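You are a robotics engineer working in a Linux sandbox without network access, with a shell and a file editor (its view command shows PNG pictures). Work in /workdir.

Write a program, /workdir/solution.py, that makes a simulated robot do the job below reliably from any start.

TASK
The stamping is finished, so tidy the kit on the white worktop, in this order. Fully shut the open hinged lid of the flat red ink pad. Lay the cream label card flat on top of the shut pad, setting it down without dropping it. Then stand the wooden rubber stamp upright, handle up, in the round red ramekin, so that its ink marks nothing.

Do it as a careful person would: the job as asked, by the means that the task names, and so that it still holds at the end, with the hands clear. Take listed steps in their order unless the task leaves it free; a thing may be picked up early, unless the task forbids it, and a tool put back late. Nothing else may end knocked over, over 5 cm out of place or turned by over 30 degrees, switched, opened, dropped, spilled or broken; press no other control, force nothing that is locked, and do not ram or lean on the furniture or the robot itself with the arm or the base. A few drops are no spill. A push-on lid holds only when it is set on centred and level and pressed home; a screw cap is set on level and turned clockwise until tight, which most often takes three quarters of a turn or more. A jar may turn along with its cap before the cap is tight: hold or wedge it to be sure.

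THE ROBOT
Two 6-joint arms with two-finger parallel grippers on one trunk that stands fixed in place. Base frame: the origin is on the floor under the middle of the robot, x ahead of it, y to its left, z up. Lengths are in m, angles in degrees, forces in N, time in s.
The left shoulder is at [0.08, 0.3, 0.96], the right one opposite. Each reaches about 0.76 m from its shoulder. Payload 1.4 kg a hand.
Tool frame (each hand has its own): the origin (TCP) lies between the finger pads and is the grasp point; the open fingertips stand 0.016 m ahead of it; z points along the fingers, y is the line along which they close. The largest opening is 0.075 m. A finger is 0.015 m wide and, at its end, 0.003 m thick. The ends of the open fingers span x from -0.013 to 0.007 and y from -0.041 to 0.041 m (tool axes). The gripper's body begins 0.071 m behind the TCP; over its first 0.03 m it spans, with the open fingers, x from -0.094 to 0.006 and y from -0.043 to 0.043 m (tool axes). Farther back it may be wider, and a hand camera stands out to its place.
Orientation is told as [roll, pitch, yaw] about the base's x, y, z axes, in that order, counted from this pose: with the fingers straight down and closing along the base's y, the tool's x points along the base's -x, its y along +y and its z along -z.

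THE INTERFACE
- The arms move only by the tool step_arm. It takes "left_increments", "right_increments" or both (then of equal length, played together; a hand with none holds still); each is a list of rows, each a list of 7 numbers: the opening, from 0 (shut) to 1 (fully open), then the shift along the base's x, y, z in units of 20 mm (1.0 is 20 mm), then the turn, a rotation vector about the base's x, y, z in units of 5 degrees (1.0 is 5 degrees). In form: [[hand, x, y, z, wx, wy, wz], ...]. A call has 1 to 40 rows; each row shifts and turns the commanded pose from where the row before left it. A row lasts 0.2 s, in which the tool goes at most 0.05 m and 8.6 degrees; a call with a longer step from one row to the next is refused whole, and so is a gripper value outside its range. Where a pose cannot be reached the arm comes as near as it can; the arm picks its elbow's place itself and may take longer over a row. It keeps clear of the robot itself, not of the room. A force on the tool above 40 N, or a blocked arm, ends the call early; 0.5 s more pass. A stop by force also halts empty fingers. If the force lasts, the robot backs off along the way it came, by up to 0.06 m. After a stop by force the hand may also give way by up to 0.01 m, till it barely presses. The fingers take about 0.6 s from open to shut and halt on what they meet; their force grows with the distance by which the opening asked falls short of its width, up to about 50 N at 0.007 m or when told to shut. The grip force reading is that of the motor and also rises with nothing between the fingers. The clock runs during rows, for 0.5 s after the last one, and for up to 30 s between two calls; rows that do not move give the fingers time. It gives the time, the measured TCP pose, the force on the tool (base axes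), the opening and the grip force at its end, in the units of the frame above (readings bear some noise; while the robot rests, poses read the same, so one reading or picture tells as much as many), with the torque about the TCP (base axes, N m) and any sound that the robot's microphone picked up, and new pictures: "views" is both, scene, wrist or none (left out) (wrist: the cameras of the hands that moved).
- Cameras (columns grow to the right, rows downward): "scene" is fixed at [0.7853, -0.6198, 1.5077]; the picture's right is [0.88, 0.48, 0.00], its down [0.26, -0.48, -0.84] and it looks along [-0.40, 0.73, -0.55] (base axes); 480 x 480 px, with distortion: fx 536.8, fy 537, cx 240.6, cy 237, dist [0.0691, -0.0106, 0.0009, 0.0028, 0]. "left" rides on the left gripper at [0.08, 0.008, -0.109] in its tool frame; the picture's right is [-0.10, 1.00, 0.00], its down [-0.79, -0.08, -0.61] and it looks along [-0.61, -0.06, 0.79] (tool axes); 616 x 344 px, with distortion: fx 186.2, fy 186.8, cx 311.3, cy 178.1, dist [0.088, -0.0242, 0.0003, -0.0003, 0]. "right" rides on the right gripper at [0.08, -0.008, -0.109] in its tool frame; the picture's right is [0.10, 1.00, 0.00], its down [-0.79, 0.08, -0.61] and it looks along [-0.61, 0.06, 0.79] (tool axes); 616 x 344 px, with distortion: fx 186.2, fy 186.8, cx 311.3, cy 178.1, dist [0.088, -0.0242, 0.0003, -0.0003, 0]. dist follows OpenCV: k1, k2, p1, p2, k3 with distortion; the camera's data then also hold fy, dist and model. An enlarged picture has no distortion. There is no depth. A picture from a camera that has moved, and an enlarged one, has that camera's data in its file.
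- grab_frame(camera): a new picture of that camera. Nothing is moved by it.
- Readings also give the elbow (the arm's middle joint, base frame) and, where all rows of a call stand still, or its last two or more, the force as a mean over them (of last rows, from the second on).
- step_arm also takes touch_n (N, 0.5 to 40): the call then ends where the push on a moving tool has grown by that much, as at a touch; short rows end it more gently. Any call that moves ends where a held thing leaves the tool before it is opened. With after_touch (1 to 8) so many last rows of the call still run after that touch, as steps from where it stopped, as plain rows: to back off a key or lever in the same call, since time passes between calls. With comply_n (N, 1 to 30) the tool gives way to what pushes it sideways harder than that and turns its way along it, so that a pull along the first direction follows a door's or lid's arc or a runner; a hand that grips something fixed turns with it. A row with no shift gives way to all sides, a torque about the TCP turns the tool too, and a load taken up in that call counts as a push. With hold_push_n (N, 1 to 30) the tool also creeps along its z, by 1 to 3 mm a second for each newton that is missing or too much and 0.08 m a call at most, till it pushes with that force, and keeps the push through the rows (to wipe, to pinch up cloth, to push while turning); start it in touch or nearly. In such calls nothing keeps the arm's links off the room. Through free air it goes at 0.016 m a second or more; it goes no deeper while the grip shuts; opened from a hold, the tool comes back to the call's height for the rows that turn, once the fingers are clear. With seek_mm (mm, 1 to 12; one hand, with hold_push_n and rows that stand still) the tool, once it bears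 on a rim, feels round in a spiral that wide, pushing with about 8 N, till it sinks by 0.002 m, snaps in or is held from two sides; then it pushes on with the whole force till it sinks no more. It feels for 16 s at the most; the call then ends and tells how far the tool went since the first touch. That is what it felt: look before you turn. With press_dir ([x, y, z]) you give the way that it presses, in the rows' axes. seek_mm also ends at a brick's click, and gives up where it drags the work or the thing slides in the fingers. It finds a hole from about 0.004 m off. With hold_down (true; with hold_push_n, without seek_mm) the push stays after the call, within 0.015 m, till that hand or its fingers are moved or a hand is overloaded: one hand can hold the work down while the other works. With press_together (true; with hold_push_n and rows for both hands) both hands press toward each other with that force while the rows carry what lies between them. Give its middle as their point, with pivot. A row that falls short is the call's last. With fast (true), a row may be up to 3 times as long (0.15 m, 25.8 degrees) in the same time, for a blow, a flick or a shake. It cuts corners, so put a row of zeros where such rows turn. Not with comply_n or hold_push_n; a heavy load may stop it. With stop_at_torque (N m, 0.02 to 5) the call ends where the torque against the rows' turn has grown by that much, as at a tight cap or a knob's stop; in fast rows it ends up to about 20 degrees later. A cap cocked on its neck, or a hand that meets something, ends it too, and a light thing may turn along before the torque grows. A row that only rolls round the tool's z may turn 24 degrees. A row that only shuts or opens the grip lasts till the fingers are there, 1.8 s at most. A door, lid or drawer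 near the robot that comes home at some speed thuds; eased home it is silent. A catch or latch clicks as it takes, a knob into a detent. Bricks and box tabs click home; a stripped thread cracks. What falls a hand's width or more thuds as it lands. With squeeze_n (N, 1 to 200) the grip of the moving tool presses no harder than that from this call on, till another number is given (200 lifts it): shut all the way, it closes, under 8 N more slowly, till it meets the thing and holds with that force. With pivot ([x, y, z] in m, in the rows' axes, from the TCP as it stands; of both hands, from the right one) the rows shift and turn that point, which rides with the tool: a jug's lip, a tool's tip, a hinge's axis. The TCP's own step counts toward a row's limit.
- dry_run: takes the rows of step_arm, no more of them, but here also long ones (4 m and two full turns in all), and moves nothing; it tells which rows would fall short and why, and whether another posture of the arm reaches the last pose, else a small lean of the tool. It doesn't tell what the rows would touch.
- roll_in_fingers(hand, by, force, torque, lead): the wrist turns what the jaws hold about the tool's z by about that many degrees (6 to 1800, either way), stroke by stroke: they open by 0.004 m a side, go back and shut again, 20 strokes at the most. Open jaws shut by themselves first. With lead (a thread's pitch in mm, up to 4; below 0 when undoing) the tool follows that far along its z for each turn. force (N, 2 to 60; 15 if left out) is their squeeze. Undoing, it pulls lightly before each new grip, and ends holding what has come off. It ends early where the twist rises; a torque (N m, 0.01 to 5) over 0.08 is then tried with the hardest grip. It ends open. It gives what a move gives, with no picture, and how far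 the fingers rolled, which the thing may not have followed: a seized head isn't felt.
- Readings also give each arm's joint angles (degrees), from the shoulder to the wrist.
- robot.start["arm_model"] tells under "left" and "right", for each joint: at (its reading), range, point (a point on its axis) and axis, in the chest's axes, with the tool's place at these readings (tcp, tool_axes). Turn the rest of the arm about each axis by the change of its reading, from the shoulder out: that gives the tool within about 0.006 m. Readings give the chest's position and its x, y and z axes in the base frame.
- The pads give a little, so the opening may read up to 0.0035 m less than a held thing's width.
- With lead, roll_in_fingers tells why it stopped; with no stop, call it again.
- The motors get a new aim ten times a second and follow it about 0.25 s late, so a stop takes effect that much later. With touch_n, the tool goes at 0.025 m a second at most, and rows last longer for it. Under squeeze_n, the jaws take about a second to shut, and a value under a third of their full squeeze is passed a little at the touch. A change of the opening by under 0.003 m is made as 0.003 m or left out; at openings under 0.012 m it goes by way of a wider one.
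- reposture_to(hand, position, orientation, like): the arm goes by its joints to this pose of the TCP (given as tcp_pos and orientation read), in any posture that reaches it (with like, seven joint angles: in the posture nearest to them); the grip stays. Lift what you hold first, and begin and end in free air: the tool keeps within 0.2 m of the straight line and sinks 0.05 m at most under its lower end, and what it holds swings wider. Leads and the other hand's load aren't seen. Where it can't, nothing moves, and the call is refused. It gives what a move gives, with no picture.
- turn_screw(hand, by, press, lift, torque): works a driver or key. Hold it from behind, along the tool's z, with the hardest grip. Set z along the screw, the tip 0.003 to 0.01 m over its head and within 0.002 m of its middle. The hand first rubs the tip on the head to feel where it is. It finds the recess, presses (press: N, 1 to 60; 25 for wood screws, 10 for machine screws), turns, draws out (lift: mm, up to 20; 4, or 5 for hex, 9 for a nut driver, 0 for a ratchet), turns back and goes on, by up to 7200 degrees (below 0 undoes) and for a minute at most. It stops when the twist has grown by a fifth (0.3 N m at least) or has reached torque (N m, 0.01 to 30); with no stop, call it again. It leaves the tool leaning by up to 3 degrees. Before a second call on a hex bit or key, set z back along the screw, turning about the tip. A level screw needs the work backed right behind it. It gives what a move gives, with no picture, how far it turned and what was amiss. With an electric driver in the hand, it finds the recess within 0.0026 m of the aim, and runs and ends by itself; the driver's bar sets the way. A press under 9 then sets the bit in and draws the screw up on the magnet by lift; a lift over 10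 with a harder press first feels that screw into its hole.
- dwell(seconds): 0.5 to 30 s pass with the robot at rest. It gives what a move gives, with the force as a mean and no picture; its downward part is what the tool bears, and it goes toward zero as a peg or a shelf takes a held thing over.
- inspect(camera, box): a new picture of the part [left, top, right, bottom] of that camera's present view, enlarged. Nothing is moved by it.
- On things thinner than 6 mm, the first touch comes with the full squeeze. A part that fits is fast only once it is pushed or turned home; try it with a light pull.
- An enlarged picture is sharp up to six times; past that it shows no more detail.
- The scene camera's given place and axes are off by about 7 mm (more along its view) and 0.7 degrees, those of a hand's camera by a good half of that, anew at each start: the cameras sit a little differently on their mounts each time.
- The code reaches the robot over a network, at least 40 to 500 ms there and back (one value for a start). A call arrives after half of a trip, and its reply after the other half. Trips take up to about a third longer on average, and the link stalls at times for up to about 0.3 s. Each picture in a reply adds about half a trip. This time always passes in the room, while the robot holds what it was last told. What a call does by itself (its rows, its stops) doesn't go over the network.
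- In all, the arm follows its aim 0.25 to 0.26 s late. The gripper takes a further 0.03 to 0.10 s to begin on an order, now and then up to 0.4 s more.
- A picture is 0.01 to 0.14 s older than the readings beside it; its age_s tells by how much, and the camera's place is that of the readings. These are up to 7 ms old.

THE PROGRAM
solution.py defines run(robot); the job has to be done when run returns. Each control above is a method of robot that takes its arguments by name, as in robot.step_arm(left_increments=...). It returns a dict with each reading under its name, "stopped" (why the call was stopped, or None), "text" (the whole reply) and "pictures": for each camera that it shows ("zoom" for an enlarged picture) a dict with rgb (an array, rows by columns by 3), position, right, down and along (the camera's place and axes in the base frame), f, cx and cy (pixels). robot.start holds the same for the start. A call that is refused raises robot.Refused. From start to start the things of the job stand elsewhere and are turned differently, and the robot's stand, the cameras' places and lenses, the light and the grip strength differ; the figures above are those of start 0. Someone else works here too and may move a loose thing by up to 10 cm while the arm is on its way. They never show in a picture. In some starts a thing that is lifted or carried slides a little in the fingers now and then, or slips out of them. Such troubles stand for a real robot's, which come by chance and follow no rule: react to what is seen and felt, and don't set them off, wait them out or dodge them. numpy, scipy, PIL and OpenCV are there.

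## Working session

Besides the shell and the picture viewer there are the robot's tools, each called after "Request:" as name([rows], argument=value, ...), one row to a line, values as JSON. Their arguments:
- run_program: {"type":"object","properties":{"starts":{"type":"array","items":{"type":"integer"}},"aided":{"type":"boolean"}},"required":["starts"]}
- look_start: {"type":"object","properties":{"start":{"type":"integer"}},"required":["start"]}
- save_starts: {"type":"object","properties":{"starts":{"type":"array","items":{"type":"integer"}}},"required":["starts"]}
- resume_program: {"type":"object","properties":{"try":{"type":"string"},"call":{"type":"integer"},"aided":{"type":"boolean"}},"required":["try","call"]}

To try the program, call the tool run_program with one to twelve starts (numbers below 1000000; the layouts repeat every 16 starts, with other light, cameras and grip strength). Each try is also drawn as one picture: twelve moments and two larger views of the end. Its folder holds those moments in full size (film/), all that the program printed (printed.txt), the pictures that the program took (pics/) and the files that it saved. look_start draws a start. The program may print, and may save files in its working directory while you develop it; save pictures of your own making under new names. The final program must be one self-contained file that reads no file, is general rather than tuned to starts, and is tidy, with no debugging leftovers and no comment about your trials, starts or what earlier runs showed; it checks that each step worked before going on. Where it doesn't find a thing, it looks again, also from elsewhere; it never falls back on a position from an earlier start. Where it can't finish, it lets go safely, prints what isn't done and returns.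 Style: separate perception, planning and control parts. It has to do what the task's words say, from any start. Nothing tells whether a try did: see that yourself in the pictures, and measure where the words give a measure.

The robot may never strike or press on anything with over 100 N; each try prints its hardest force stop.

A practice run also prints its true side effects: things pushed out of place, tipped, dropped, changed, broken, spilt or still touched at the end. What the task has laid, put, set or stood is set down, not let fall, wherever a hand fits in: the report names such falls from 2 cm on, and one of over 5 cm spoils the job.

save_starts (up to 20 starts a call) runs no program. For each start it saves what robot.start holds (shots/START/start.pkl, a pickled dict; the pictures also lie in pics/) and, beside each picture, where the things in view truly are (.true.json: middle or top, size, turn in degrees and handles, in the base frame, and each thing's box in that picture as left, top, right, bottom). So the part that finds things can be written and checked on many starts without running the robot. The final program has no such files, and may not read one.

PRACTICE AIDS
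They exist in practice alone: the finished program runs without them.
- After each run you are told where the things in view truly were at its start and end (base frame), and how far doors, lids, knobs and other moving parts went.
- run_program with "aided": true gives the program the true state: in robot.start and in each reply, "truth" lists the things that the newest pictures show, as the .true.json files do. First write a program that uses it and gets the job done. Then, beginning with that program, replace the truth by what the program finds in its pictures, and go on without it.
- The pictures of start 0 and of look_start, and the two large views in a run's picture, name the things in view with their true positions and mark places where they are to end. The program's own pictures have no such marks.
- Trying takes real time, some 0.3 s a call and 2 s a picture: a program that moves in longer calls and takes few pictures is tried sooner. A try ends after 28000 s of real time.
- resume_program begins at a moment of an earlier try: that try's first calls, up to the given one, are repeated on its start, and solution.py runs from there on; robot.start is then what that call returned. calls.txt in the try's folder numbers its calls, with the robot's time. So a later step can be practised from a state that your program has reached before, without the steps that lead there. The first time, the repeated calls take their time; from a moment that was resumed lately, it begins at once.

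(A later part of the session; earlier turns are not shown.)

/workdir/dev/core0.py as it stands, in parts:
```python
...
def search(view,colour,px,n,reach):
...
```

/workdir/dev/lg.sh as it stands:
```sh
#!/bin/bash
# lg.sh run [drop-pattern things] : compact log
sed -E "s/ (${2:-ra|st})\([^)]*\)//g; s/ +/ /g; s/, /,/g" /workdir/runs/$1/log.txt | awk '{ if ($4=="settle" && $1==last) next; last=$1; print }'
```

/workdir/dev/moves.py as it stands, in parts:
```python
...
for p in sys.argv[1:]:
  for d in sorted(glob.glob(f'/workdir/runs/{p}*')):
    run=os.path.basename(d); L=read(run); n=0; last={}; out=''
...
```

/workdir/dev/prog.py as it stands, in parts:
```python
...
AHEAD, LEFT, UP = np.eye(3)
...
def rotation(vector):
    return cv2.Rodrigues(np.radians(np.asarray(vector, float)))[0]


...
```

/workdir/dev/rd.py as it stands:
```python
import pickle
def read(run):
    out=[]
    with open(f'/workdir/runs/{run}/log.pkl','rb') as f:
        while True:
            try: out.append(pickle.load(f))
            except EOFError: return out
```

Request:
run_program(starts=[239,240,241,242,243,244,245,246,247,248,249,250], aided=true)

```text
start 239: the program ran to its end; ended at 198 s after 157 calls; force stops 0; side effects: none; picture: runs/026_start239/film.png
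truly, at the start (base frame, m): ink pad lid middle [0.539, 0.154, 0.955], turned to 92.2 degrees (shut 0.0, open 180.0); label card middle [0.461, -0.052, 0.911], turned -100.0 degrees; ink pad middle [0.573, 0.127, 0.917], turned 51.0 degrees; rubber stamp middle [0.488, 0.342, 0.949], turned -147.0 degrees; ramekin middle [0.644, 0.288, 0.933], turned -29.0 degrees; dish cloth middle [0.536, -0.281, 0.911], its own corners [[0.381, -0.122, 0.911], [0.378, -0.425, 0.911], [0.682, -0.433, 0.911], [0.684, -0.131, 0.911]], 100% lying open; sponge middle [0.54, -0.495, 0.926]; top drawer middle [0.624, 0.017, 0.786], slid to 0.0 (shut 0.0, open 0.475)
truly, at the end (base frame, m): ink pad lid middle [0.574, 0.127, 0.925], turned to 0.0 degrees (shut 0.0, open 180.0); label card middle [0.563, 0.138, 0.928], turned -124.0 degrees; ink pad middle [0.573, 0.127, 0.917], turned 51.0 degrees; rubber stamp middle [0.645, 0.285, 0.957], turned -154.0 degrees; ramekin middle [0.644, 0.288, 0.933], turned -29.0 degrees; dish cloth middle [0.536, -0.281, 0.911], its own corners [[0.381, -0.122, 0.911], [0.378, -0.425, 0.911], [0.682, -0.433, 0.911], [0.684, -0.131, 0.911]], 100% lying open
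truly, parts that move: ink pad lid turns from 0 (shut) to 180 (open) degrees: 92.2 at the start, -0 to 92.2 on the way, 0 at the end; top drawer slides from 0 (shut) to 475 (open) mm: 0 at the start, 0 to 0 on the way, 0 at the end; second drawer slides from 0 (shut) to 475 (open) mm: 0 at the start, 0 to 0 on the way, 0 at the end; kettle switch turns from 0 (shut) to 14 (open) degrees: 0 at the start, 0 to 0 on the way, 0 at the end
Done: the pad is shut, the card lies on it and the stamp stands in the ramekin.
tip17 press29 drag43 drag59 drag74 pinch86 put96 grasp108 put123 review150 calls 157 sim 198s real 340s

start 240: the program ran to its end; ended at 200 s after 142 calls; force stops 0; side effects: none; picture: runs/026_start240/film.png
truly, at the start (base frame, m): ink pad lid middle [0.642, 0.049, 0.955], turned to 92.2 degrees (shut 0.0, open 180.0); label card middle [0.424, 0.064, 0.911], turned 127.0 degrees; ink pad middle [0.659, 0.089, 0.917], turned 157.0 degrees; rubber stamp middle [0.426, 0.255, 0.949], turned -152.0 degrees; ramekin middle [0.627, 0.289, 0.933], turned -110.0 degrees; sponge middle [0.54, -0.395, 0.926]; dish cloth middle [0.536, -0.181, 0.911], its own corners [[0.381, -0.022, 0.911], [0.378, -0.325, 0.911], [0.682, -0.333, 0.911], [0.684, -0.031, 0.911]], 100% lying open; top drawer middle [0.624, 0.117, 0.786], slid to 0.0 (shut 0.0, open 0.475); second drawer middle [0.624, 0.117, 0.641], slid to 0.0 (shut 0.0, open 0.475)
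truly, at the end (base frame, m): ink pad lid middle [0.658, 0.09, 0.925], turned to 0.0 degrees (shut 0.0, open 180.0); label card middle [0.657, 0.084, 0.928], turned 142.0 degrees; ink pad middle [0.658, 0.089, 0.917], turned 157.0 degrees; rubber stamp middle [0.627, 0.289, 0.957], turned -144.0 degrees; ramekin middle [0.627, 0.289, 0.933], turned -110.0 degrees; dish cloth middle [0.536, -0.181, 0.911], its own corners [[0.381, -0.022, 0.911], [0.378, -0.325, 0.911], [0.682, -0.333, 0.911], [0.684, -0.031, 0.911]], 100% lying open; sponge middle [0.54, -0.395, 0.926]
truly, parts that move: ink pad lid turns from 0 (shut) to 180 (open) degrees: 92.2 at the start, -0 to 92.2 on the way, 0 at the end; top drawer slides from 0 (shut) to 475 (open) mm: 0 at the start, 0 to 0 on the way, 0 at the end; second drawer slides from 0 (shut) to 475 (open) mm: 0 at the start, 0 to 0 on the way, 0 at the end; kettle switch turns from 0 (shut) to 14 (open) degrees: 0 at the start, 0 to 0 on the way, 0 at the end; kettle lid turns from 0 (shut) to 82 (open) degrees: -0 at the start, -0 to -0 on the way, -0 at the end
Done: the pad is shut, the card lies on it and the stamp stands in the ramekin.
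tip22 press36 drag49 drag56 pinch68 put78 grasp95 put111 review135 calls 142 sim 200s real 330s

start 241: the program ran to its end; ended at 209 s after 148 calls; force stops 0; side effects: none; picture: runs/026_start241/film.png
truly, at the start (base frame, m): ink pad lid middle [0.558, 0.06, 0.955], turned to 92.2 degrees (shut 0.0, open 180.0); label card middle [0.497, 0.108, 0.911], turned -42.0 degrees; ink pad middle [0.601, 0.06, 0.917], turned 90.0 degrees; rubber stamp middle [0.615, 0.262, 0.949], turned -77.0 degrees; ramekin middle [0.512, 0.344, 0.933], turned -7.0 degrees; dish cloth middle [0.536, -0.231, 0.911], its own corners [[0.381, -0.072, 0.911], [0.378, -0.375, 0.911], [0.682, -0.383, 0.911], [0.684, -0.081, 0.911]], 100% lying open; sponge middle [0.54, -0.445, 0.926]; top drawer middle [0.624, 0.067, 0.786], slid to 0.0 (shut 0.0, open 0.475)
truly, at the end (base frame, m): ink pad lid middle [0.593, 0.061, 0.925], turned to 0.0 degrees (shut 0.0, open 180.0); label card middle [0.575, 0.06, 0.928], turned -96.0 degrees; ink pad middle [0.592, 0.061, 0.917], turned 89.0 degrees; rubber stamp middle [0.516, 0.344, 0.957], turned -68.0 degrees; ramekin middle [0.512, 0.344, 0.933], turned -7.0 degrees; dish cloth middle [0.536, -0.231, 0.911], its own corners [[0.381, -0.072, 0.911], [0.378, -0.375, 0.911], [0.682, -0.383, 0.911], [0.684, -0.081, 0.911]], 100% lying open; sponge middle [0.54, -0.445, 0.926]
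truly, parts that move: ink pad lid turns from 0 (shut) to 180 (open) degrees: 92.2 at the start, -0 to 92.2 on the way, 0 at the end; top drawer slides from 0 (shut) to 475 (open) mm: 0 at the start, 0 to 0 on the way, 0 at the end; kettle switch turns from 0 (shut) to 14 (open) degrees: 0 at the start, 0 to 0 on the way, 0 at the end; second drawer slides from 0 (shut) to 475 (open) mm: 0 at the start, 0 to 0 on the way, 0 at the end
Done: the pad is shut, the card lies on it and the stamp stands in the ramekin.
tip20 press33 drag49 drag56 drag69 pinch81 put93 grasp108 put118 review141 calls 148 sim 209s real 346s

start 242: the program ran to its end; ended at 214 s after 145 calls; force stops 0; side effects: none; picture: runs/026_start242/film.png
truly, at the start (base frame, m): ink pad lid middle [0.378, 0.134, 0.955], turned to 92.2 degrees (shut 0.0, open 180.0); label card middle [0.457, 0.034, 0.911], turned 84.0 degrees; ink pad middle [0.418, 0.147, 0.917], turned 108.0 degrees; rubber stamp middle [0.444, 0.368, 0.949], turned -107.0 degrees; ramekin middle [0.566, 0.29, 0.933], turned -158.0 degrees; sponge middle [0.49, -0.445, 0.926]; dish cloth middle [0.486, -0.231, 0.911], its own corners [[0.331, -0.072, 0.911], [0.328, -0.375, 0.911], [0.632, -0.383, 0.911], [0.634, -0.081, 0.911]], 100% lying open; kraft soap box middle [0.71, 0.33, 0.926], turned -90.0 degrees; top drawer middle [0.574, 0.067, 0.786], slid to 0.0 (shut 0.0, open 0.475); kraft soap box middle [0.71, 0.18, 0.926], turned -90.0 degrees
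truly, at the end (base frame, m): ink pad lid middle [0.407, 0.143, 0.925], turned to 0.0 degrees (shut 0.0, open 180.0); label card middle [0.391, 0.14, 0.928], turned 108.0 degrees; ink pad middle [0.406, 0.143, 0.917], turned 107.0 degrees; rubber stamp middle [0.567, 0.288, 0.957], turned -117.0 degrees; ramekin middle [0.566, 0.29, 0.933], turned -158.0 degrees; dish cloth middle [0.486, -0.231, 0.911], its own corners [[0.331, -0.072, 0.911], [0.328, -0.375, 0.911], [0.632, -0.383, 0.911], [0.634, -0.081, 0.911]], 100% lying open
truly, parts that move: ink pad lid turns from 0 (shut) to 180 (open) degrees: 92.2 at the start, -0 to 92.2 on the way, 0 at the end; top drawer slides from 0 (shut) to 475 (open) mm: 0 at the start, 0 to 0 on the way, 0 at the end; kettle switch turns from 0 (shut) to 14 (open) degrees: 0 at the start, 0 to 0 on the way, 0 at the end; second drawer slides from 0 (shut) to 475 (open) mm: 0 at the start, 0 to 0 on the way, 0 at the end; third drawer slides from 0 (shut) to 475 (open) mm: 0 at the start, 0 to 0 on the way, 0 at the end
Done: the pad is shut, the card lies on it and the stamp stands in the ramekin.
tip20 press33 drag45 drag64 pinch81 put90 grasp103 put115 review138 calls 145 sim 214s real 353s

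start 243: the program ran to its end; ended at 212 s after 158 calls; force stops 0; side effects: none; picture: runs/026_start243/film.png
truly, at the start (base frame, m): ink pad lid middle [0.45, 0.102, 0.955], turned to 92.2 degrees (shut 0.0, open 180.0); label card middle [0.541, -0.043, 0.911], turned 98.0 degrees; ink pad middle [0.49, 0.116, 0.917], turned 108.0 degrees; rubber stamp middle [0.47, 0.358, 0.949], turned 34.0 degrees; ramekin middle [0.621, 0.325, 0.933], turned 153.0 degrees; dish cloth middle [0.536, -0.281, 0.911], its own corners [[0.381, -0.122, 0.911], [0.378, -0.425, 0.911], [0.682, -0.433, 0.911], [0.684, -0.131, 0.911]], 100% lying open; sponge middle [0.54, -0.495, 0.926]; top drawer middle [0.624, 0.017, 0.786], slid to 0.0 (shut 0.0, open 0.475)
truly, at the end (base frame, m): ink pad lid middle [0.492, 0.115, 0.925], turned to 0.0 degrees (shut 0.0, open 180.0); label card middle [0.475, 0.109, 0.928], turned 104.0 degrees; ink pad middle [0.492, 0.115, 0.917], turned 108.0 degrees; rubber stamp middle [0.624, 0.325, 0.957], turned 30.0 degrees; ramekin middle [0.621, 0.325, 0.933], turned 153.0 degrees; dish cloth middle [0.536, -0.281, 0.911], its own corners [[0.381, -0.122, 0.911], [0.378, -0.425, 0.911], [0.682, -0.433, 0.911], [0.684, -0.131, 0.911]], 100% lying open
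truly, parts that move: ink pad lid turns from 0 (shut) to 180 (open) degrees: 92.2 at the start, 0 to 92.2 on the way, 0 at the end; top drawer slides from 0 (shut) to 475 (open) mm: 0 at the start, 0 to 0 on the way, 0 at the end; second drawer slides from 0 (shut) to 475 (open) mm: 0 at the start, 0 to 0 on the way, 0 at the end; kettle switch turns from 0 (shut) to 14 (open) degrees: 0 at the start, 0 to 0 on the way, 0 at the end; kettle lid turns from 0 (shut) to 82 (open) degrees: -0 at the start, -0 to -0 on the way, -0 at the end; third drawer slides from 0 (shut) to 475 (open) mm: 0 at the start, 0 to 0 on the way, 0 at the end
Done: the pad is shut, the card lies on it and the stamp stands in the ramekin.
tip15 press27 drag43 drag60 drag76 pinch90 put100 grasp113 put126 review151 calls 158 sim 212s real 363s

start 244: the program ran to its end; ended at 279 s after 155 calls; force stops 0; side effects: none; picture: runs/026_start244/film.png
truly, at the start (base frame, m): ink pad lid middle [0.596, 0.023, 0.955], turned to 92.2 degrees (shut 0.0, open 180.0); label card middle [0.448, -0.02, 0.911], turned -3.0 degrees; ink pad middle [0.638, 0.017, 0.917], turned 83.0 degrees; rubber stamp middle [0.499, 0.401, 0.949], turned -17.0 degrees; ramekin middle [0.603, 0.348, 0.933], turned 179.0 degrees; dish cloth middle [0.536, -0.231, 0.911], its own corners [[0.381, -0.072, 0.911], [0.378, -0.375, 0.911], [0.682, -0.383, 0.911], [0.684, -0.081, 0.911]], 100% lying open; sponge middle [0.54, -0.445, 0.926]; top drawer middle [0.624, 0.067, 0.786], slid to 0.0 (shut 0.0, open 0.475)
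truly, at the end (base frame, m): ink pad lid middle [0.636, 0.018, 0.925], turned to 0.0 degrees (shut 0.0, open 180.0); label card middle [0.622, 0.033, 0.928], turned 59.0 degrees; ink pad middle [0.636, 0.018, 0.917], turned 83.0 degrees; rubber stamp middle [0.605, 0.348, 0.957], turned -23.0 degrees; ramekin middle [0.603, 0.348, 0.933], turned 179.0 degrees; dish cloth middle [0.536, -0.231, 0.911], its own corners [[0.381, -0.072, 0.911], [0.378, -0.375, 0.911], [0.682, -0.383, 0.911], [0.684, -0.081, 0.911]], 100% lying open; sponge middle [0.54, -0.445, 0.926]
truly, parts that move: ink pad lid turns from 0 (shut) to 180 (open) degrees: 92.2 at the start, -0 to 92.2 on the way, 0 at the end; top drawer slides from 0 (shut) to 475 (open) mm: 0 at the start, 0 to 0 on the way, 0 at the end; kettle switch turns from 0 (shut) to 14 (open) degrees: 0 at the start, 0 to 0 on the way, 0 at the end; second drawer slides from 0 (shut) to 475 (open) mm: 0 at the start, 0 to 0 on the way, 0 at the end; kettle lid turns from 0 (shut) to 82 (open) degrees: -0 at the start, -0 to -0 on the way, -0 at the end
Done: the pad is shut, the card lies on it and the stamp stands in the ramekin.
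tip22 press35 drag48 drag59 drag74 pinch86 put100 grasp113 put124 review148 calls 155 sim 279s real 425s

start 245: the program ran to its end; ended at 193 s after 137 calls; force stops 1, the hardest at 40 N; side effects: none; picture: runs/026_start245/film.png
truly, at the start (base frame, m): ink pad lid middle [0.552, 0.142, 0.955], turned to 92.2 degrees (shut 0.0, open 180.0); label card middle [0.553, 0.048, 0.911], turned 146.0 degrees; ink pad middle [0.526, 0.176, 0.917], turned -142.0 degrees; rubber stamp middle [0.63, 0.303, 0.949], turned 116.0 degrees; ramekin middle [0.48, 0.432, 0.933], turned -123.0 degrees; sponge middle [0.54, -0.395, 0.926]; dish cloth middle [0.536, -0.181, 0.911], its own corners [[0.381, -0.022, 0.911], [0.378, -0.325, 0.911], [0.682, -0.333, 0.911], [0.684, -0.031, 0.911]], 100% lying open; top drawer middle [0.624, 0.117, 0.786], slid to 0.0 (shut 0.0, open 0.475); second drawer middle [0.624, 0.117, 0.641], slid to 0.0 (shut 0.0, open 0.475)
truly, at the end (base frame, m): ink pad lid middle [0.543, 0.16, 0.925], turned to 0.0 degrees (shut 0.0, open 180.0); label card middle [0.562, 0.153, 0.928], turned -139.0 degrees; ink pad middle [0.543, 0.159, 0.917], turned -141.0 degrees; rubber stamp middle [0.481, 0.432, 0.957], turned 134.0 degrees; ramekin middle [0.48, 0.432, 0.933], turned -123.0 degrees; dish cloth middle [0.536, -0.181, 0.911], its own corners [[0.381, -0.022, 0.911], [0.378, -0.325, 0.911], [0.682, -0.333, 0.911], [0.684, -0.031, 0.911]], 100% lying open; sponge middle [0.54, -0.395, 0.926]
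truly, parts that move: ink pad lid turns from 0 (shut) to 180 (open) degrees: 92.2 at the start, 0 to 92.2 on the way, 0 at the end; top drawer slides from 0 (shut) to 475 (open) mm: 0 at the start, 0 to 0 on the way, 0 at the end; second drawer slides from 0 (shut) to 475 (open) mm: 0 at the start, 0 to 0 on the way, 0 at the end; kettle switch turns from 0 (shut) to 14 (open) degrees: 0 at the start, 0 to 0 on the way, 0 at the end
Done: the pad is shut, the card lies on it and the stamp stands in the ramekin.
tip20 press33 drag46 drag59 pinch73 put84 grasp99 put110 review130 calls 137 sim 193s real 353s

start 246: the program ran to its end; ended at 283 s after 202 calls; force stops 1, the hardest at 40 N; side effects: none; picture: runs/026_start246/film.png
truly, at the start (base frame, m): ink pad lid middle [0.653, 0.092, 0.955], turned to 92.2 degrees (shut 0.0, open 180.0); label card middle [0.544, -0.044, 0.911], turned 97.0 degrees; ink pad middle [0.613, 0.106, 0.917], turned -109.0 degrees; rubber stamp middle [0.495, 0.283, 0.949], turned -109.0 degrees; ramekin middle [0.632, 0.28, 0.933], turned -79.0 degrees; dish cloth middle [0.536, -0.281, 0.911], its own corners [[0.381, -0.122, 0.911], [0.378, -0.425, 0.911], [0.682, -0.433, 0.911], [0.684, -0.131, 0.911]], 100% lying open; sponge middle [0.54, -0.495, 0.926]; top drawer middle [0.624, 0.017, 0.786], slid to 0.0 (shut 0.0, open 0.475)
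truly, at the end (base frame, m): ink pad lid middle [0.623, 0.104, 0.925], turned to 0.0 degrees (shut 0.0, open 180.0); label card middle [0.64, 0.099, 0.928], turned 69.0 degrees; ink pad middle [0.623, 0.104, 0.917], turned -109.0 degrees; rubber stamp middle [0.631, 0.281, 0.957], turned -108.0 degrees; ramekin middle [0.632, 0.28, 0.933], turned -79.0 degrees; dish cloth middle [0.536, -0.281, 0.911], its own corners [[0.381, -0.122, 0.911], [0.378, -0.425, 0.911], [0.682, -0.433, 0.911], [0.684, -0.131, 0.911]], 100% lying open
truly, parts that move: ink pad lid turns from 0 (shut) to 180 (open) degrees: 92.2 at the start, 0 to 92.2 on the way, 0 at the end; top drawer slides from 0 (shut) to 475 (open) mm: 0 at the start, 0 to 0 on the way, 0 at the end; kettle switch turns from 0 (shut) to 14 (open) degrees: 0 at the start, 0 to 0 on the way, 0 at the end; second drawer slides from 0 (shut) to 475 (open) mm: 0 at the start, 0 to 0 on the way, 0 at the end; kettle lid turns from 0 (shut) to 82 (open) degrees: -0 at the start, -0 to -0 on the way, -0 at the end; third drawer slides from 0 (shut) to 475 (open) mm: 0 at the start, 0 to 0 on the way, 0 at the end
Looking anew: the hand has not the reach and the room to bring the stamp to the ramekin
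Done: the pad is shut, the card lies on it and the stamp stands in the ramekin.
tip15 press28 drag45 drag60 drag76 drag87 pinch102 put112 grasp130 put140 let140 grasp160 put170 review195 calls 202 sim 283s real 451s

start 247: the program ran to its end; ended at 196 s after 140 calls; force stops 0; side effects: none; picture: runs/026_start247/film.png
truly, at the start (base frame, m): ink pad lid middle [0.587, 0.028, 0.955], turned to 92.2 degrees (shut 0.0, open 180.0); label card middle [0.43, 0.076, 0.911], turned -2.0 degrees; ink pad middle [0.544, 0.027, 0.917], turned -88.0 degrees; rubber stamp middle [0.476, 0.328, 0.949], turned 157.0 degrees; ramekin middle [0.614, 0.323, 0.933], turned 31.0 degrees; dish cloth middle [0.536, -0.231, 0.911], its own corners [[0.381, -0.072, 0.911], [0.378, -0.375, 0.911], [0.682, -0.383, 0.911], [0.684, -0.081, 0.911]], 100% lying open; sponge middle [0.54, -0.445, 0.926]; top drawer middle [0.624, 0.067, 0.786], slid to 0.0 (shut 0.0, open 0.475)
truly, at the end (base frame, m): ink pad lid middle [0.544, 0.026, 0.925], turned to 0.0 degrees (shut 0.0, open 180.0); label card middle [0.563, 0.018, 0.929], turned -84.0 degrees; ink pad middle [0.544, 0.026, 0.917], turned -89.0 degrees; rubber stamp middle [0.616, 0.324, 0.957], turned 156.0 degrees; ramekin middle [0.614, 0.323, 0.933], turned 31.0 degrees; dish cloth middle [0.536, -0.231, 0.911], its own corners [[0.381, -0.072, 0.911], [0.378, -0.375, 0.911], [0.682, -0.383, 0.911], [0.684, -0.081, 0.911]], 100% lying open; sponge middle [0.54, -0.445, 0.926]
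truly, parts that move: ink pad lid turns from 0 (shut) to 180 (open) degrees: 92.2 at the start, -0 to 92.2 on the way, 0 at the end; top drawer slides from 0 (shut) to 475 (open) mm: 0 at the start, 0 to 0 on the way, 0 at the end; kettle switch turns from 0 (shut) to 14 (open) degrees: 0 at the start, 0 to 0 on the way, 0 at the end; second drawer slides from 0 (shut) to 475 (open) mm: 0 at the start, 0 to 0 on the way, 0 at the end; kettle lid turns from 0 (shut) to 82 (open) degrees: -0 at the start, -0 to -0 on the way, -0 at the end
Done: the pad is shut, the card lies on it and the stamp stands in the ramekin.
tip17 press29 drag41 pinch56 put65 nudge78 grasp89 put106 review133 calls 140 sim 196s real 341s

start 248: the program ran to its end; ended at 173 s after 135 calls; force stops 0; side effects: none; picture: runs/026_start248/film.png
truly, at the start (base frame, m): ink pad lid middle [0.602, 0.378, 0.955], turned to 92.2 degrees (shut 0.0, open 180.0); label card middle [0.461, 0.109, 0.911], turned 106.0 degrees; ink pad middle [0.592, 0.337, 0.917], turned -13.0 degrees; rubber stamp middle [0.368, 0.494, 0.949], turned 121.0 degrees; ramekin middle [0.479, 0.487, 0.933], turned 173.0 degrees; sponge middle [0.49, -0.345, 0.926]; top drawer middle [0.574, 0.167, 0.786], slid to 0.0 (shut 0.0, open 0.475); kraft soap box middle [0.71, 0.28, 0.926], turned -90.0 degrees; dish cloth middle [0.486, -0.131, 0.911], its own corners [[0.331, 0.028, 0.911], [0.328, -0.275, 0.911], [0.632, -0.283, 0.911], [0.634, 0.019, 0.911]], 100% lying open; kraft soap box middle [0.71, 0.43, 0.926], turned -90.0 degrees
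truly, at the end (base frame, m): ink pad lid middle [0.594, 0.338, 0.925], turned to -0.0 degrees (shut 0.0, open 180.0); label card middle [0.6, 0.351, 0.928], turned 160.0 degrees; ink pad middle [0.595, 0.338, 0.917], turned -13.0 degrees; rubber stamp middle [0.479, 0.487, 0.957], turned 113.0 degrees; ramekin middle [0.479, 0.487, 0.933], turned 173.0 degrees; dish cloth middle [0.486, -0.131, 0.911], its own corners [[0.331, 0.028, 0.911], [0.328, -0.275, 0.911], [0.632, -0.283, 0.911], [0.634, 0.019, 0.911]], 100% lying open; sponge middle [0.49, -0.345, 0.926]
truly, parts that move: ink pad lid turns from 0 (shut) to 180 (open) degrees: 92.2 at the start, -0 to 92.2 on the way, -0 at the end; top drawer slides from 0 (shut) to 475 (open) mm: 0 at the start, 0 to 0 on the way, 0 at the end; kettle switch turns from 0 (shut) to 14 (open) degrees: 0 at the start, 0 to 0 on the way, 0 at the end; second drawer slides from 0 (shut) to 475 (open) mm: 0 at the start, 0 to 0 on the way, 0 at the end
Done: the pad is shut, the card lies on it and the stamp stands in the ramekin.
tip13 press25 drag35 drag50 pinch67 put77 grasp97 put108 review128 calls 135 sim 173s real 298s

start 249: the program ran to its end; ended at 209 s after 143 calls; force stops 0; side effects: none; picture: runs/026_start249/film.png
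truly, at the start (base frame, m): ink pad lid middle [0.521, 0.083, 0.955], turned to 92.2 degrees (shut 0.0, open 180.0); label card middle [0.538, -0.025, 0.911], turned 38.0 degrees; ink pad middle [0.526, 0.125, 0.917], turned 174.0 degrees; rubber stamp middle [0.414, 0.187, 0.949], turned 179.0 degrees; ramekin middle [0.467, 0.304, 0.933], turned -135.0 degrees; dish cloth middle [0.536, -0.281, 0.911], its own corners [[0.381, -0.122, 0.911], [0.378, -0.425, 0.911], [0.682, -0.433, 0.911], [0.684, -0.131, 0.911]], 100% lying open; sponge middle [0.54, -0.495, 0.926]; top drawer middle [0.624, 0.017, 0.786], slid to 0.0 (shut 0.0, open 0.475)
truly, at the end (base frame, m): ink pad lid middle [0.527, 0.117, 0.925], turned to -0.0 degrees (shut 0.0, open 180.0); label card middle [0.535, 0.097, 0.928], turned -1.0 degrees; ink pad middle [0.527, 0.116, 0.917], turned 174.0 degrees; rubber stamp middle [0.469, 0.303, 0.957], turned -162.0 degrees; ramekin middle [0.467, 0.304, 0.933], turned -135.0 degrees; dish cloth middle [0.536, -0.281, 0.911], its own corners [[0.381, -0.122, 0.911], [0.378, -0.425, 0.911], [0.682, -0.433, 0.911], [0.684, -0.131, 0.911]], 100% lying open
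truly, parts that move: ink pad lid turns from 0 (shut) to 180 (open) degrees: 92.2 at the start, -0 to 92.2 on the way, -0 at the end; top drawer slides from 0 (shut) to 475 (open) mm: 0 at the start, 0 to 0 on the way, 0 at the end; kettle switch turns from 0 (shut) to 14 (open) degrees: 0 at the start, 0 to 0 on the way, 0 at the end; second drawer slides from 0 (shut) to 475 (open) mm: 0 at the start, 0 to 0 on the way, 0 at the end; kettle lid turns from 0 (shut) to 82 (open) degrees: -0 at the start, -0 to -0 on the way, -0 at the end; third drawer slides from 0 (shut) to 475 (open) mm: 0 at the start, 0 to 0 on the way, 0 at the end
Done: the pad is shut, the card lies on it and the stamp stands in the ramekin.
tip15 press27 drag39 drag58 pinch74 put84 grasp103 put113 review136 calls 143 sim 209s real 365s

start 250: the program ran to its end; ended at 169 s after 126 calls; force stops 0; side effects: none; picture: runs/026_start250/film.png
truly, at the start (base frame, m): ink pad lid middle [0.615, 0.185, 0.955], turned to 92.2 degrees (shut 0.0, open 180.0); label card middle [0.437, 0.064, 0.911], turned -145.0 degrees; ink pad middle [0.609, 0.143, 0.917], turned -8.0 degrees; rubber stamp middle [0.423, 0.186, 0.949], turned 69.0 degrees; ramekin middle [0.474, 0.387, 0.933], turned 100.0 degrees; dish cloth middle [0.536, -0.231, 0.911], its own corners [[0.381, -0.072, 0.911], [0.378, -0.375, 0.911], [0.682, -0.383, 0.911], [0.684, -0.081, 0.911]], 100% lying open; sponge middle [0.54, -0.445, 0.926]; top drawer middle [0.624, 0.067, 0.786], slid to 0.0 (shut 0.0, open 0.475)
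truly, at the end (base frame, m): ink pad lid middle [0.609, 0.148, 0.925], turned to -0.0 degrees (shut 0.0, open 180.0); label card middle [0.616, 0.164, 0.928], turned -168.0 degrees; ink pad middle [0.609, 0.149, 0.917], turned -8.0 degrees; rubber stamp middle [0.477, 0.387, 0.957], turned 99.0 degrees; ramekin middle [0.474, 0.387, 0.933], turned 101.0 degrees; dish cloth middle [0.536, -0.231, 0.911], its own corners [[0.381, -0.072, 0.911], [0.378, -0.375, 0.911], [0.682, -0.383, 0.911], [0.684, -0.081, 0.911]], 100% lying open; sponge middle [0.54, -0.445, 0.926]
truly, parts that move: ink pad lid turns from 0 (shut) to 180 (open) degrees: 92.2 at the start, -0 to 92.2 on the way, -0 at the end; top drawer slides from 0 (shut) to 475 (open) mm: 0 at the start, 0 to 0 on the way, 0 at the end; second drawer slides from 0 (shut) to 475 (open) mm: 0 at the start, 0 to 0 on the way, 0 at the end; kettle switch turns from 0 (shut) to 14 (open) degrees: 0 at the start, 0 to 0 on the way, 0 at the end
Done: the pad is shut, the card lies on it and the stamp stands in the ramekin.
tip15 press27 drag43 pinch57 put71 grasp86 put97 review119 calls 126 sim 169s real 289s
```

View /workdir/runs/026_start247/film.png

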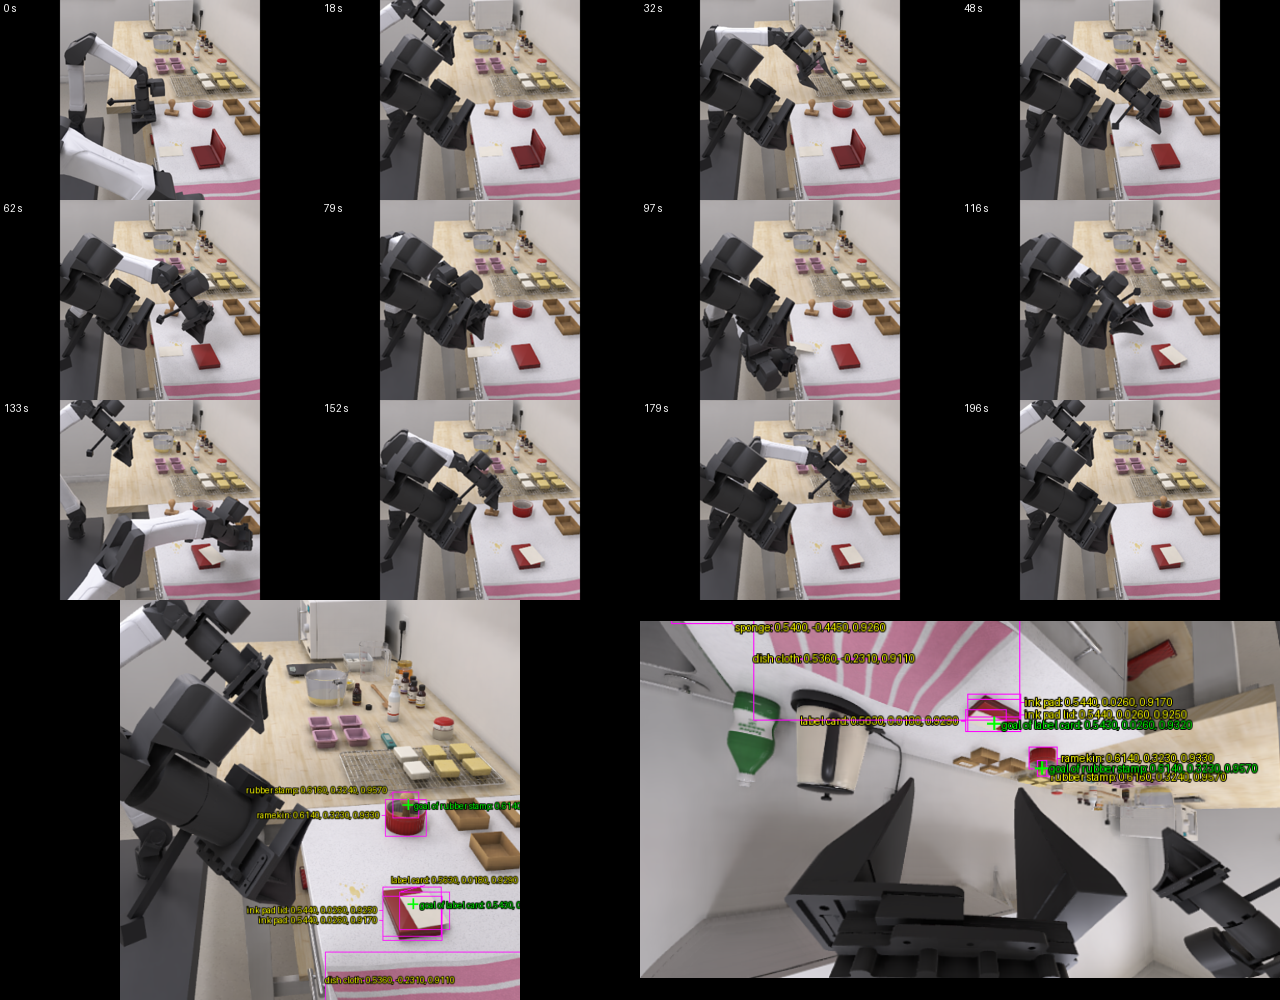

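```bash
cd /workdir; dev/lg.sh 026_start247 'ra|st' | awk '/== put_card/{f=1} /== grasp/{f=0} f' | cut -c1-170; dev/lg.sh 026_start247 'ra|st' | tail -2| cut -c1-170; echo; dev/lg.sh 026_start246 'pa|ca' | awk '/== grasp/{f=1} /== let_go/{n++} f&&n<1' | cut -c1-170; grep -B3 -A2 '!!' runs/026_start24[56]/log.txt | sed -E 's/ (ra|st|ca)\([^)]*\)//g' | cut -c14-200
```

```text
== put_card 65
 66 99s l glide tip[401,87,60] err[-0.3,2.9,1.1] w0.3 T pa(544,26,0,y-89,t0) ca(421,101,50,y-2,t19) lid0.0
 67 103s l glide tip[536,39,76] err[-1.5,1.5,-1.7] w0.3 T pa(544,26,0,y-89,t0) ca(549,20,56,y-81,t36) lid0.0
 v068 le saw p--c- want p moved E pa(549,26,-0,y-89,t0) ca(553,21,57,y-82,t35) lid0.0 e382
 v069 sc saw p--c- want c moved E pa(549,26,-0,y-89,t0) ca(553,21,56,y-81,t36) lid0.0 e382
 v070 ri saw p--c- want c moved E pa(549,26,-0,y-89,t0) ca(553,20,57,y-81,t36) lid0.0 e382
 71 105s l glide tip[537,37,71] err[-0.5,-0.1,-0.1] w0.3 T pa(544,26,0,y-89,t0) ca(550,20,54,y-81,t35) lid-0.0
 v072 le saw p--c- want p moved E pa(549,26,-0,y-89,t0) ca(554,20,53,y-81,t35) lid0.1 e382
 73 107s l brush tip[537,36,64] err[-0.5,-1.1,-1.1] w0.3 T pa(544,26,0,y-89,t0) ca(550,19,46,y-81,t35) lid0.0
 74 110s l grip tip[536,38,49] err[-1.3,-0.5,-0.7] w60.2 T pa(544,26,0,y-89,t0) ca(571,18,18,y-66,t0) lid0.0
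 75 116s l brush tip[494,79,85] err[-2.3,-0.1,-0.6] w60.2 T pa(544,26,0,y-89,t0) ca(568,18,19,y-67,t0) lid0.0
 v076 le saw p--c- want cp moved E pa(549,26,-0,y-89,t0) ca(572,18,18,y-67,t0) lid0.1 e382
 v077 sc saw ---c- want moved E pa(549,26,-0,y-89,t0) ca(572,18,18,y-67,t0) lid0.1 e382
 v078 ri saw pr-c- want moved E pa(549,26,-0,y-89,t0) ca(572,18,18,y-67,t0) lid0.1 e382
== nudge_card 78
 v079 sc saw prsc- want moved E pa(549,26,-0,y-89,t0) ca(571,18,18,y-67,t0) lid0.1 e382
 v080 ri saw pr-c- want moved E pa(549,26,-0,y-89,t0) ca(571,18,18,y-67,t0) lid0.1 e382
 82 125s l grip tip[315,308,260] err[-5.3,-0.7,2.2] w75.0 T pa(544,26,0,y-89,t0) ca(565,18,19,y-69,t0) lid0.0
 82 125s l travel tip[315,308,260] err[-5.3,-0.7,2.2] w75.0 T pa(544,26,0,y-89,t0) ca(565,18,19,y-69,t0) lid0.0
 83 126s r grip tip[307,-192,265] err[-0.7,0.1,2.5] w0.0 T pa(544,26,0,y-89,t0) ca(565,18,19,y-70,t0) lid0.0
 84 130s r travel tip[630,21,63] err[-4.9,2.8,-0.9] w0.0 T pa(544,26,0,y-89,t0) ca(564,18,19,y-71,t0) lid-0.0
 v085 ri saw ---c- want cp moved c E pa(549,27,-0,y-89,t0) ca(567,22,18,y-71,t0) lid0.1 e382
 v086 sc saw p--c- want cp moved c E pa(553,27,-0,y-89,t0) ca(569,19,18,y-71,t0) lid-0.0 e382
 v088 ri saw ---c- want cp moved E pa(553,27,-0,y-89,t0) ca(569,19,18,y-71,t0) lid-0.0 e382
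 v089 sc saw p--c- want p moved E pa(553,27,-0,y-89,t0) ca(569,19,18,y-72,t0) lid-0.0 e382
 v139 le saw -rs-- want sr moved E pa(550,27,-0,y-88,t0) ca(567,20,18,y-84,t0) lid0.0 e382
 140 196s l travel tip[318,309,260] err[-3.1,0.9,1.3] w74.7 T pa(544,26,0,y-89,t0) ca(563,18,19,y-84,t0) lid0.0

== grasp_stamp 130
 v131 sc saw prsce want moved E ra(638,276,0,y-12,t0) st(501,279,-0,y70,t0) lid0.0 e382
 v132 ri saw prsc- want moved E ra(638,276,0,y-12,t0) st(501,279,-0,y70,t0) lid0.0 e382
 134 185s l grip tip[466,281,90] err[-1.3,1.2,-0.5] w74.5 T ra(632,280,0,y-79,t0) st(495,283,0,y-109,t0) lid0.0
 134 185s l travel tip[466,281,90] err[-1.3,1.2,-0.5] w74.5 T ra(632,280,0,y-79,t0) st(495,283,0,y-109,t0) lid0.0
 v135 le saw prsc- want s moved E ra(638,276,0,y-12,t0) st(502,279,-0,y70,t0) lid0.0 e383
 136 188s l glide tip[504,280,56] err[-0.7,0.8,2.1] w74.5 T ra(632,280,0,y-79,t0) st(495,283,0,y-109,t0) lid0.0
 v137 le saw prsc- want s moved E ra(639,276,0,y-12,t0) st(502,279,-0,y70,t0) lid0.0 e383
 138 190s l glide tip[513,279,44] err[-0.3,0.4,-1.0] w74.5 T ra(632,280,0,y-79,t0) st(495,283,0,y-109,t0) lid0.0
 139 191s l grip tip[514,279,44] err[0.5,0.0,-1.1] w39.5 T ra(632,280,0,y-79,t0) st(495,283,0,y-109,t0) lid0.0
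 140 193s l grip tip[514,279,44] err[0.7,0.4,-1.0] w29.6 T ra(632,280,0,y-79,t0) st(495,283,0,y-109,t0) lid0.0
== put_stamp 140
 2066,in <lambda>
 self.persist(lambda: self.put_stamp() if self.load else self.grasp_stamp(),
 ~~~~~~~~~~~~~~^^
 File "solution.py",line 2209,in g
 _log('==',name,_P.n); _P.marks.append(f'{name.split(chr(95))[0]}{_P.n}'); return f(self,*a,**k)
 ~^^^^^^^^^^^^^
 File "solution.py",line 2092,in put_stamp
 goal = self.bring("ramekin",arm.pose)
 File "solution.py",line 1872,in bring
 raise Failed(f"the hand has not the reach and the room to bring the {name} to the {target}")
<run_path>.Failed: the hand has not the reach and the room to bring the stamp to the ramekin

t245/log.txt-  v040 le saw p-sc- want p moved  E pa(527,174,-0,y-143,t0) lid3.1 e377
t245/log.txt-    41    65s l press tip[522, 188, 24] err[1.7, -1.4, 0.5] w0.0 T pa(530,175,0,y-142,t0) lid2.6
t245/log.txt-    42    66s l press tip[522, 188, 23] err[1.4, -1.4, -1.0] w0.0 T pa(530,175,0,y-142,t0) lid2.2
t245/log.txt:      !! 43 click stopped in row 3 (left hand): the force on the tool passed its limit at 40 N (the readings are from after the stop); the commanded pose is now the measured 
t245/log.txt-    45    70s l glide tip[523, 188, 72] err[0.1, 0.0, -0.6] w0.0 T pa(531,174,0,y-142,t0) lid0.0
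t245/log.txt-  v046 le saw p-sc- want p moved  E pa(533,172,-0,y-143,t0) lid-1.0 e376

t246/log.txt-  v039 le saw pr-c- want p moved  E pa(614,113,-0,y-110,t0) lid5.3 e384
t246/log.txt-    40    59s l press tip[603, 116, 25] err[-0.9, -0.4, -0.6] w0.0 T pa(613,107,0,y-109,t0) lid3.0
t246/log.txt-    41    61s l press tip[603, 116, 23] err[-0.3, -0.3, -2.3] w0.0 T pa(613,107,0,y-109,t0) lid1.8
t246/log.txt:      !! 42 click stopped in row 4 (left hand): the force on the tool passed its limit at 40 N (the readings are from after the stop); the commanded pose is now the measured 
t246/log.txt-    44    65s l glide tip[607, 114, 72] err[-0.3, 0.0, -2.4] w0.0 T pa(614,107,0,y-109,t0) lid0.0
t246/log.txt-  v045 le saw p--c- want p moved  E pa(620,110,-0,y-109,t0) lid-0.4 e383
```

```bash
cd /workdir/dev; cat > laystat.py <<'E'
from rp import *
import glob,os,re
def P(l,n): 
    m=re.search(r' T.* '+n+r'\((-?\d+),(-?\d+),(-?\d+),y(-?\d+),t(\d+)',l.replace(' T ',' T  ')); return np.array(m.groups(),float)
for d in sorted(sum((glob.glob(f'/workdir/runs/{p}*') for p in sys.argv[1:]),[])):
    if not os.path.exists(d+'/log.txt'): continue
    t=[l for l in open(d+'/log.txt') if not l.startswith('  v')]
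    for i,l in enumerate(t):
        if i>1 and ' grip ' in l and ' brush ' in t[i-1] and ' brush ' in t[i+1]:
            tip=[np.array(re.search(r'tip\[(.*?)\]',x).group(1).split(','),float) for x in (l,t[i+1])]
            f=tip[0]-tip[1]; f[2]=0; f/=np.linalg.norm(f); pad=P(l,'pa'); a,b,c=P(t[i-1],'ca'),P(l,'ca'),P(t[i+1],'ca'); R=rotation(UP*pad[3])[:2,:2]
            e=P([x for x in t if ' T ' in x][-1],'ca'); pe=P([x for x in t if ' T ' in x][-1],'pa')
            print(os.path.basename(d)[1:].replace('start',''),'tilt %2.0f z %2.0f'%(a[4],a[2]),'fwd %3.0f %3.0f %3.0f'%tuple((x[:2]-pad[:2])@f[:2] for x in(a,b,c)),'t%2.0f'%b[4],'dir',(f[:2]@R).round(1),'off',((c-pad)[:2]@R).round(),'end',((e-pe)[:2]@R).round())
E
python3 laystat.py 022 024 026
```

```text
22_2 tilt 35 z 38 fwd   8   8   1 t 0 dir [ 0. -1.] off [-1. -1.] end [-1. 14.]
22_220 tilt 35 z 44 fwd   8  11   7 t 0 dir [-0.9 -0.4] off [-8. -0.] end [-6.  6.]
22_223 tilt 36 z 40 fwd  11  13   2 t 0 dir [ 0.1 -1. ] off [ 1. -2.] end [ 1. 18.]
22_224 tilt 28 z 50 fwd   3   1  -6 t 0 dir [-0.6 -0.8] off [5. 3.] end [ 6. 18.]
22_225 tilt 35 z 52 fwd   6   6   1 t 0 dir [-0.6 -0.8] off [ 2. -3.] end [3. 3.]
22_9 tilt 35 z 56 fwd  12  11   9 t 5 dir [-0.9 -0.4] off [-10.  -1.] end [-13.  15.]
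24_226 tilt 35 z 34 fwd   3   3 -15 t 0 dir [ 0.1 -1. ] off [-3. 15.] end [-5. 23.]
24_228 tilt 36 z 44 fwd   8  12   9 t 9 dir [ 0.7 -0.7] off [ 9. -3.] end [12.  8.]
24_232 tilt 34 z 38 fwd   6  11  17 t 0 dir [0.3 1. ] off [ 0. 17.] end [ 3. 21.]
24_233 tilt 35 z 46 fwd   7   5   6 t 8 dir [-1.   0.2] off [-5.  3.] end [-6. 14.]
24_234 tilt 35 z 48 fwd  13  10   1 t 0 dir [ 0.7 -0.7] off [ 0. -1.] end [-1. 18.]
24_235 tilt 35 z 46 fwd   7   6   8 t 7 dir [-1.   0.1] off [-7.  6.] end [-6. 15.]
24_236 tilt 35 z 46 fwd   7   9   6 t 0 dir [-0.9 -0.4] off [-5. -3.] end [-4.  2.]
24_237 tilt 35 z 46 fwd   7   6   9 t13 dir [0.5 0.8] off [3. 8.] end [ 4. 16.]
24_238 tilt 35 z 48 fwd   7   7   6 t13 dir [-0.8  0.6] off [-5.  4.] end [-5.  4.]
26_239 tilt 36 z 36 fwd   4   6   0 t 7 dir [ 0.2 -1. ] off [4. 0.] end [ 2. 15.]
26_240 tilt 34 z 52 fwd  11   8   3 t 0 dir [-0.8 -0.6] off [-2. -2.] end [-1.  5.]
26_241 tilt 36 z 46 fwd   9   8  -1 t 8 dir [-0.5 -0.9] off [-1.  2.] end [-1. 17.]
26_242 tilt 34 z 36 fwd  10  10   1 t 8 dir [ 0.1 -1. ] off [ 2. -1.] end [ 2. 15.]
26_243 tilt 34 z 38 fwd   5   4  -3 t 0 dir [-0.1 -1. ] off [-0.  3.] end [-0. 18.]
26_244 tilt 34 z 50 fwd   8  14   9 t 7 dir [ 0.7 -0.7] off [10. -3.] end [13. 16.]
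26_245 tilt 34 z 52 fwd  11  10   7 t 5 dir [-0.9 -0.5] off [-10.   4.] end [-11.  17.]
26_246 tilt 34 z 36 fwd   3   4   8 t 9 dir [0.1 1. ] off [-1.  8.] end [-1. 18.]
26_247 tilt 35 z 46 fwd   9  25  23 t 0 dir [0.7 0.7] off [ 8. 24.] end [ 8. 19.]
26_248 tilt 36 z 40 fwd   9   9  11 t10 dir [0.3 1. ] off [ 2. 11.] end [ 2. 14.]
26_249 tilt 35 z 46 fwd  10   9  10 t 8 dir [-1.   0.1] off [-9.  4.] end [-10.  18.]
26_250 tilt 35 z 46 fwd   8  16   6 t 0 dir [ 0.6 -0.8] off [ 6. -3.] end [ 5. 16.]
```

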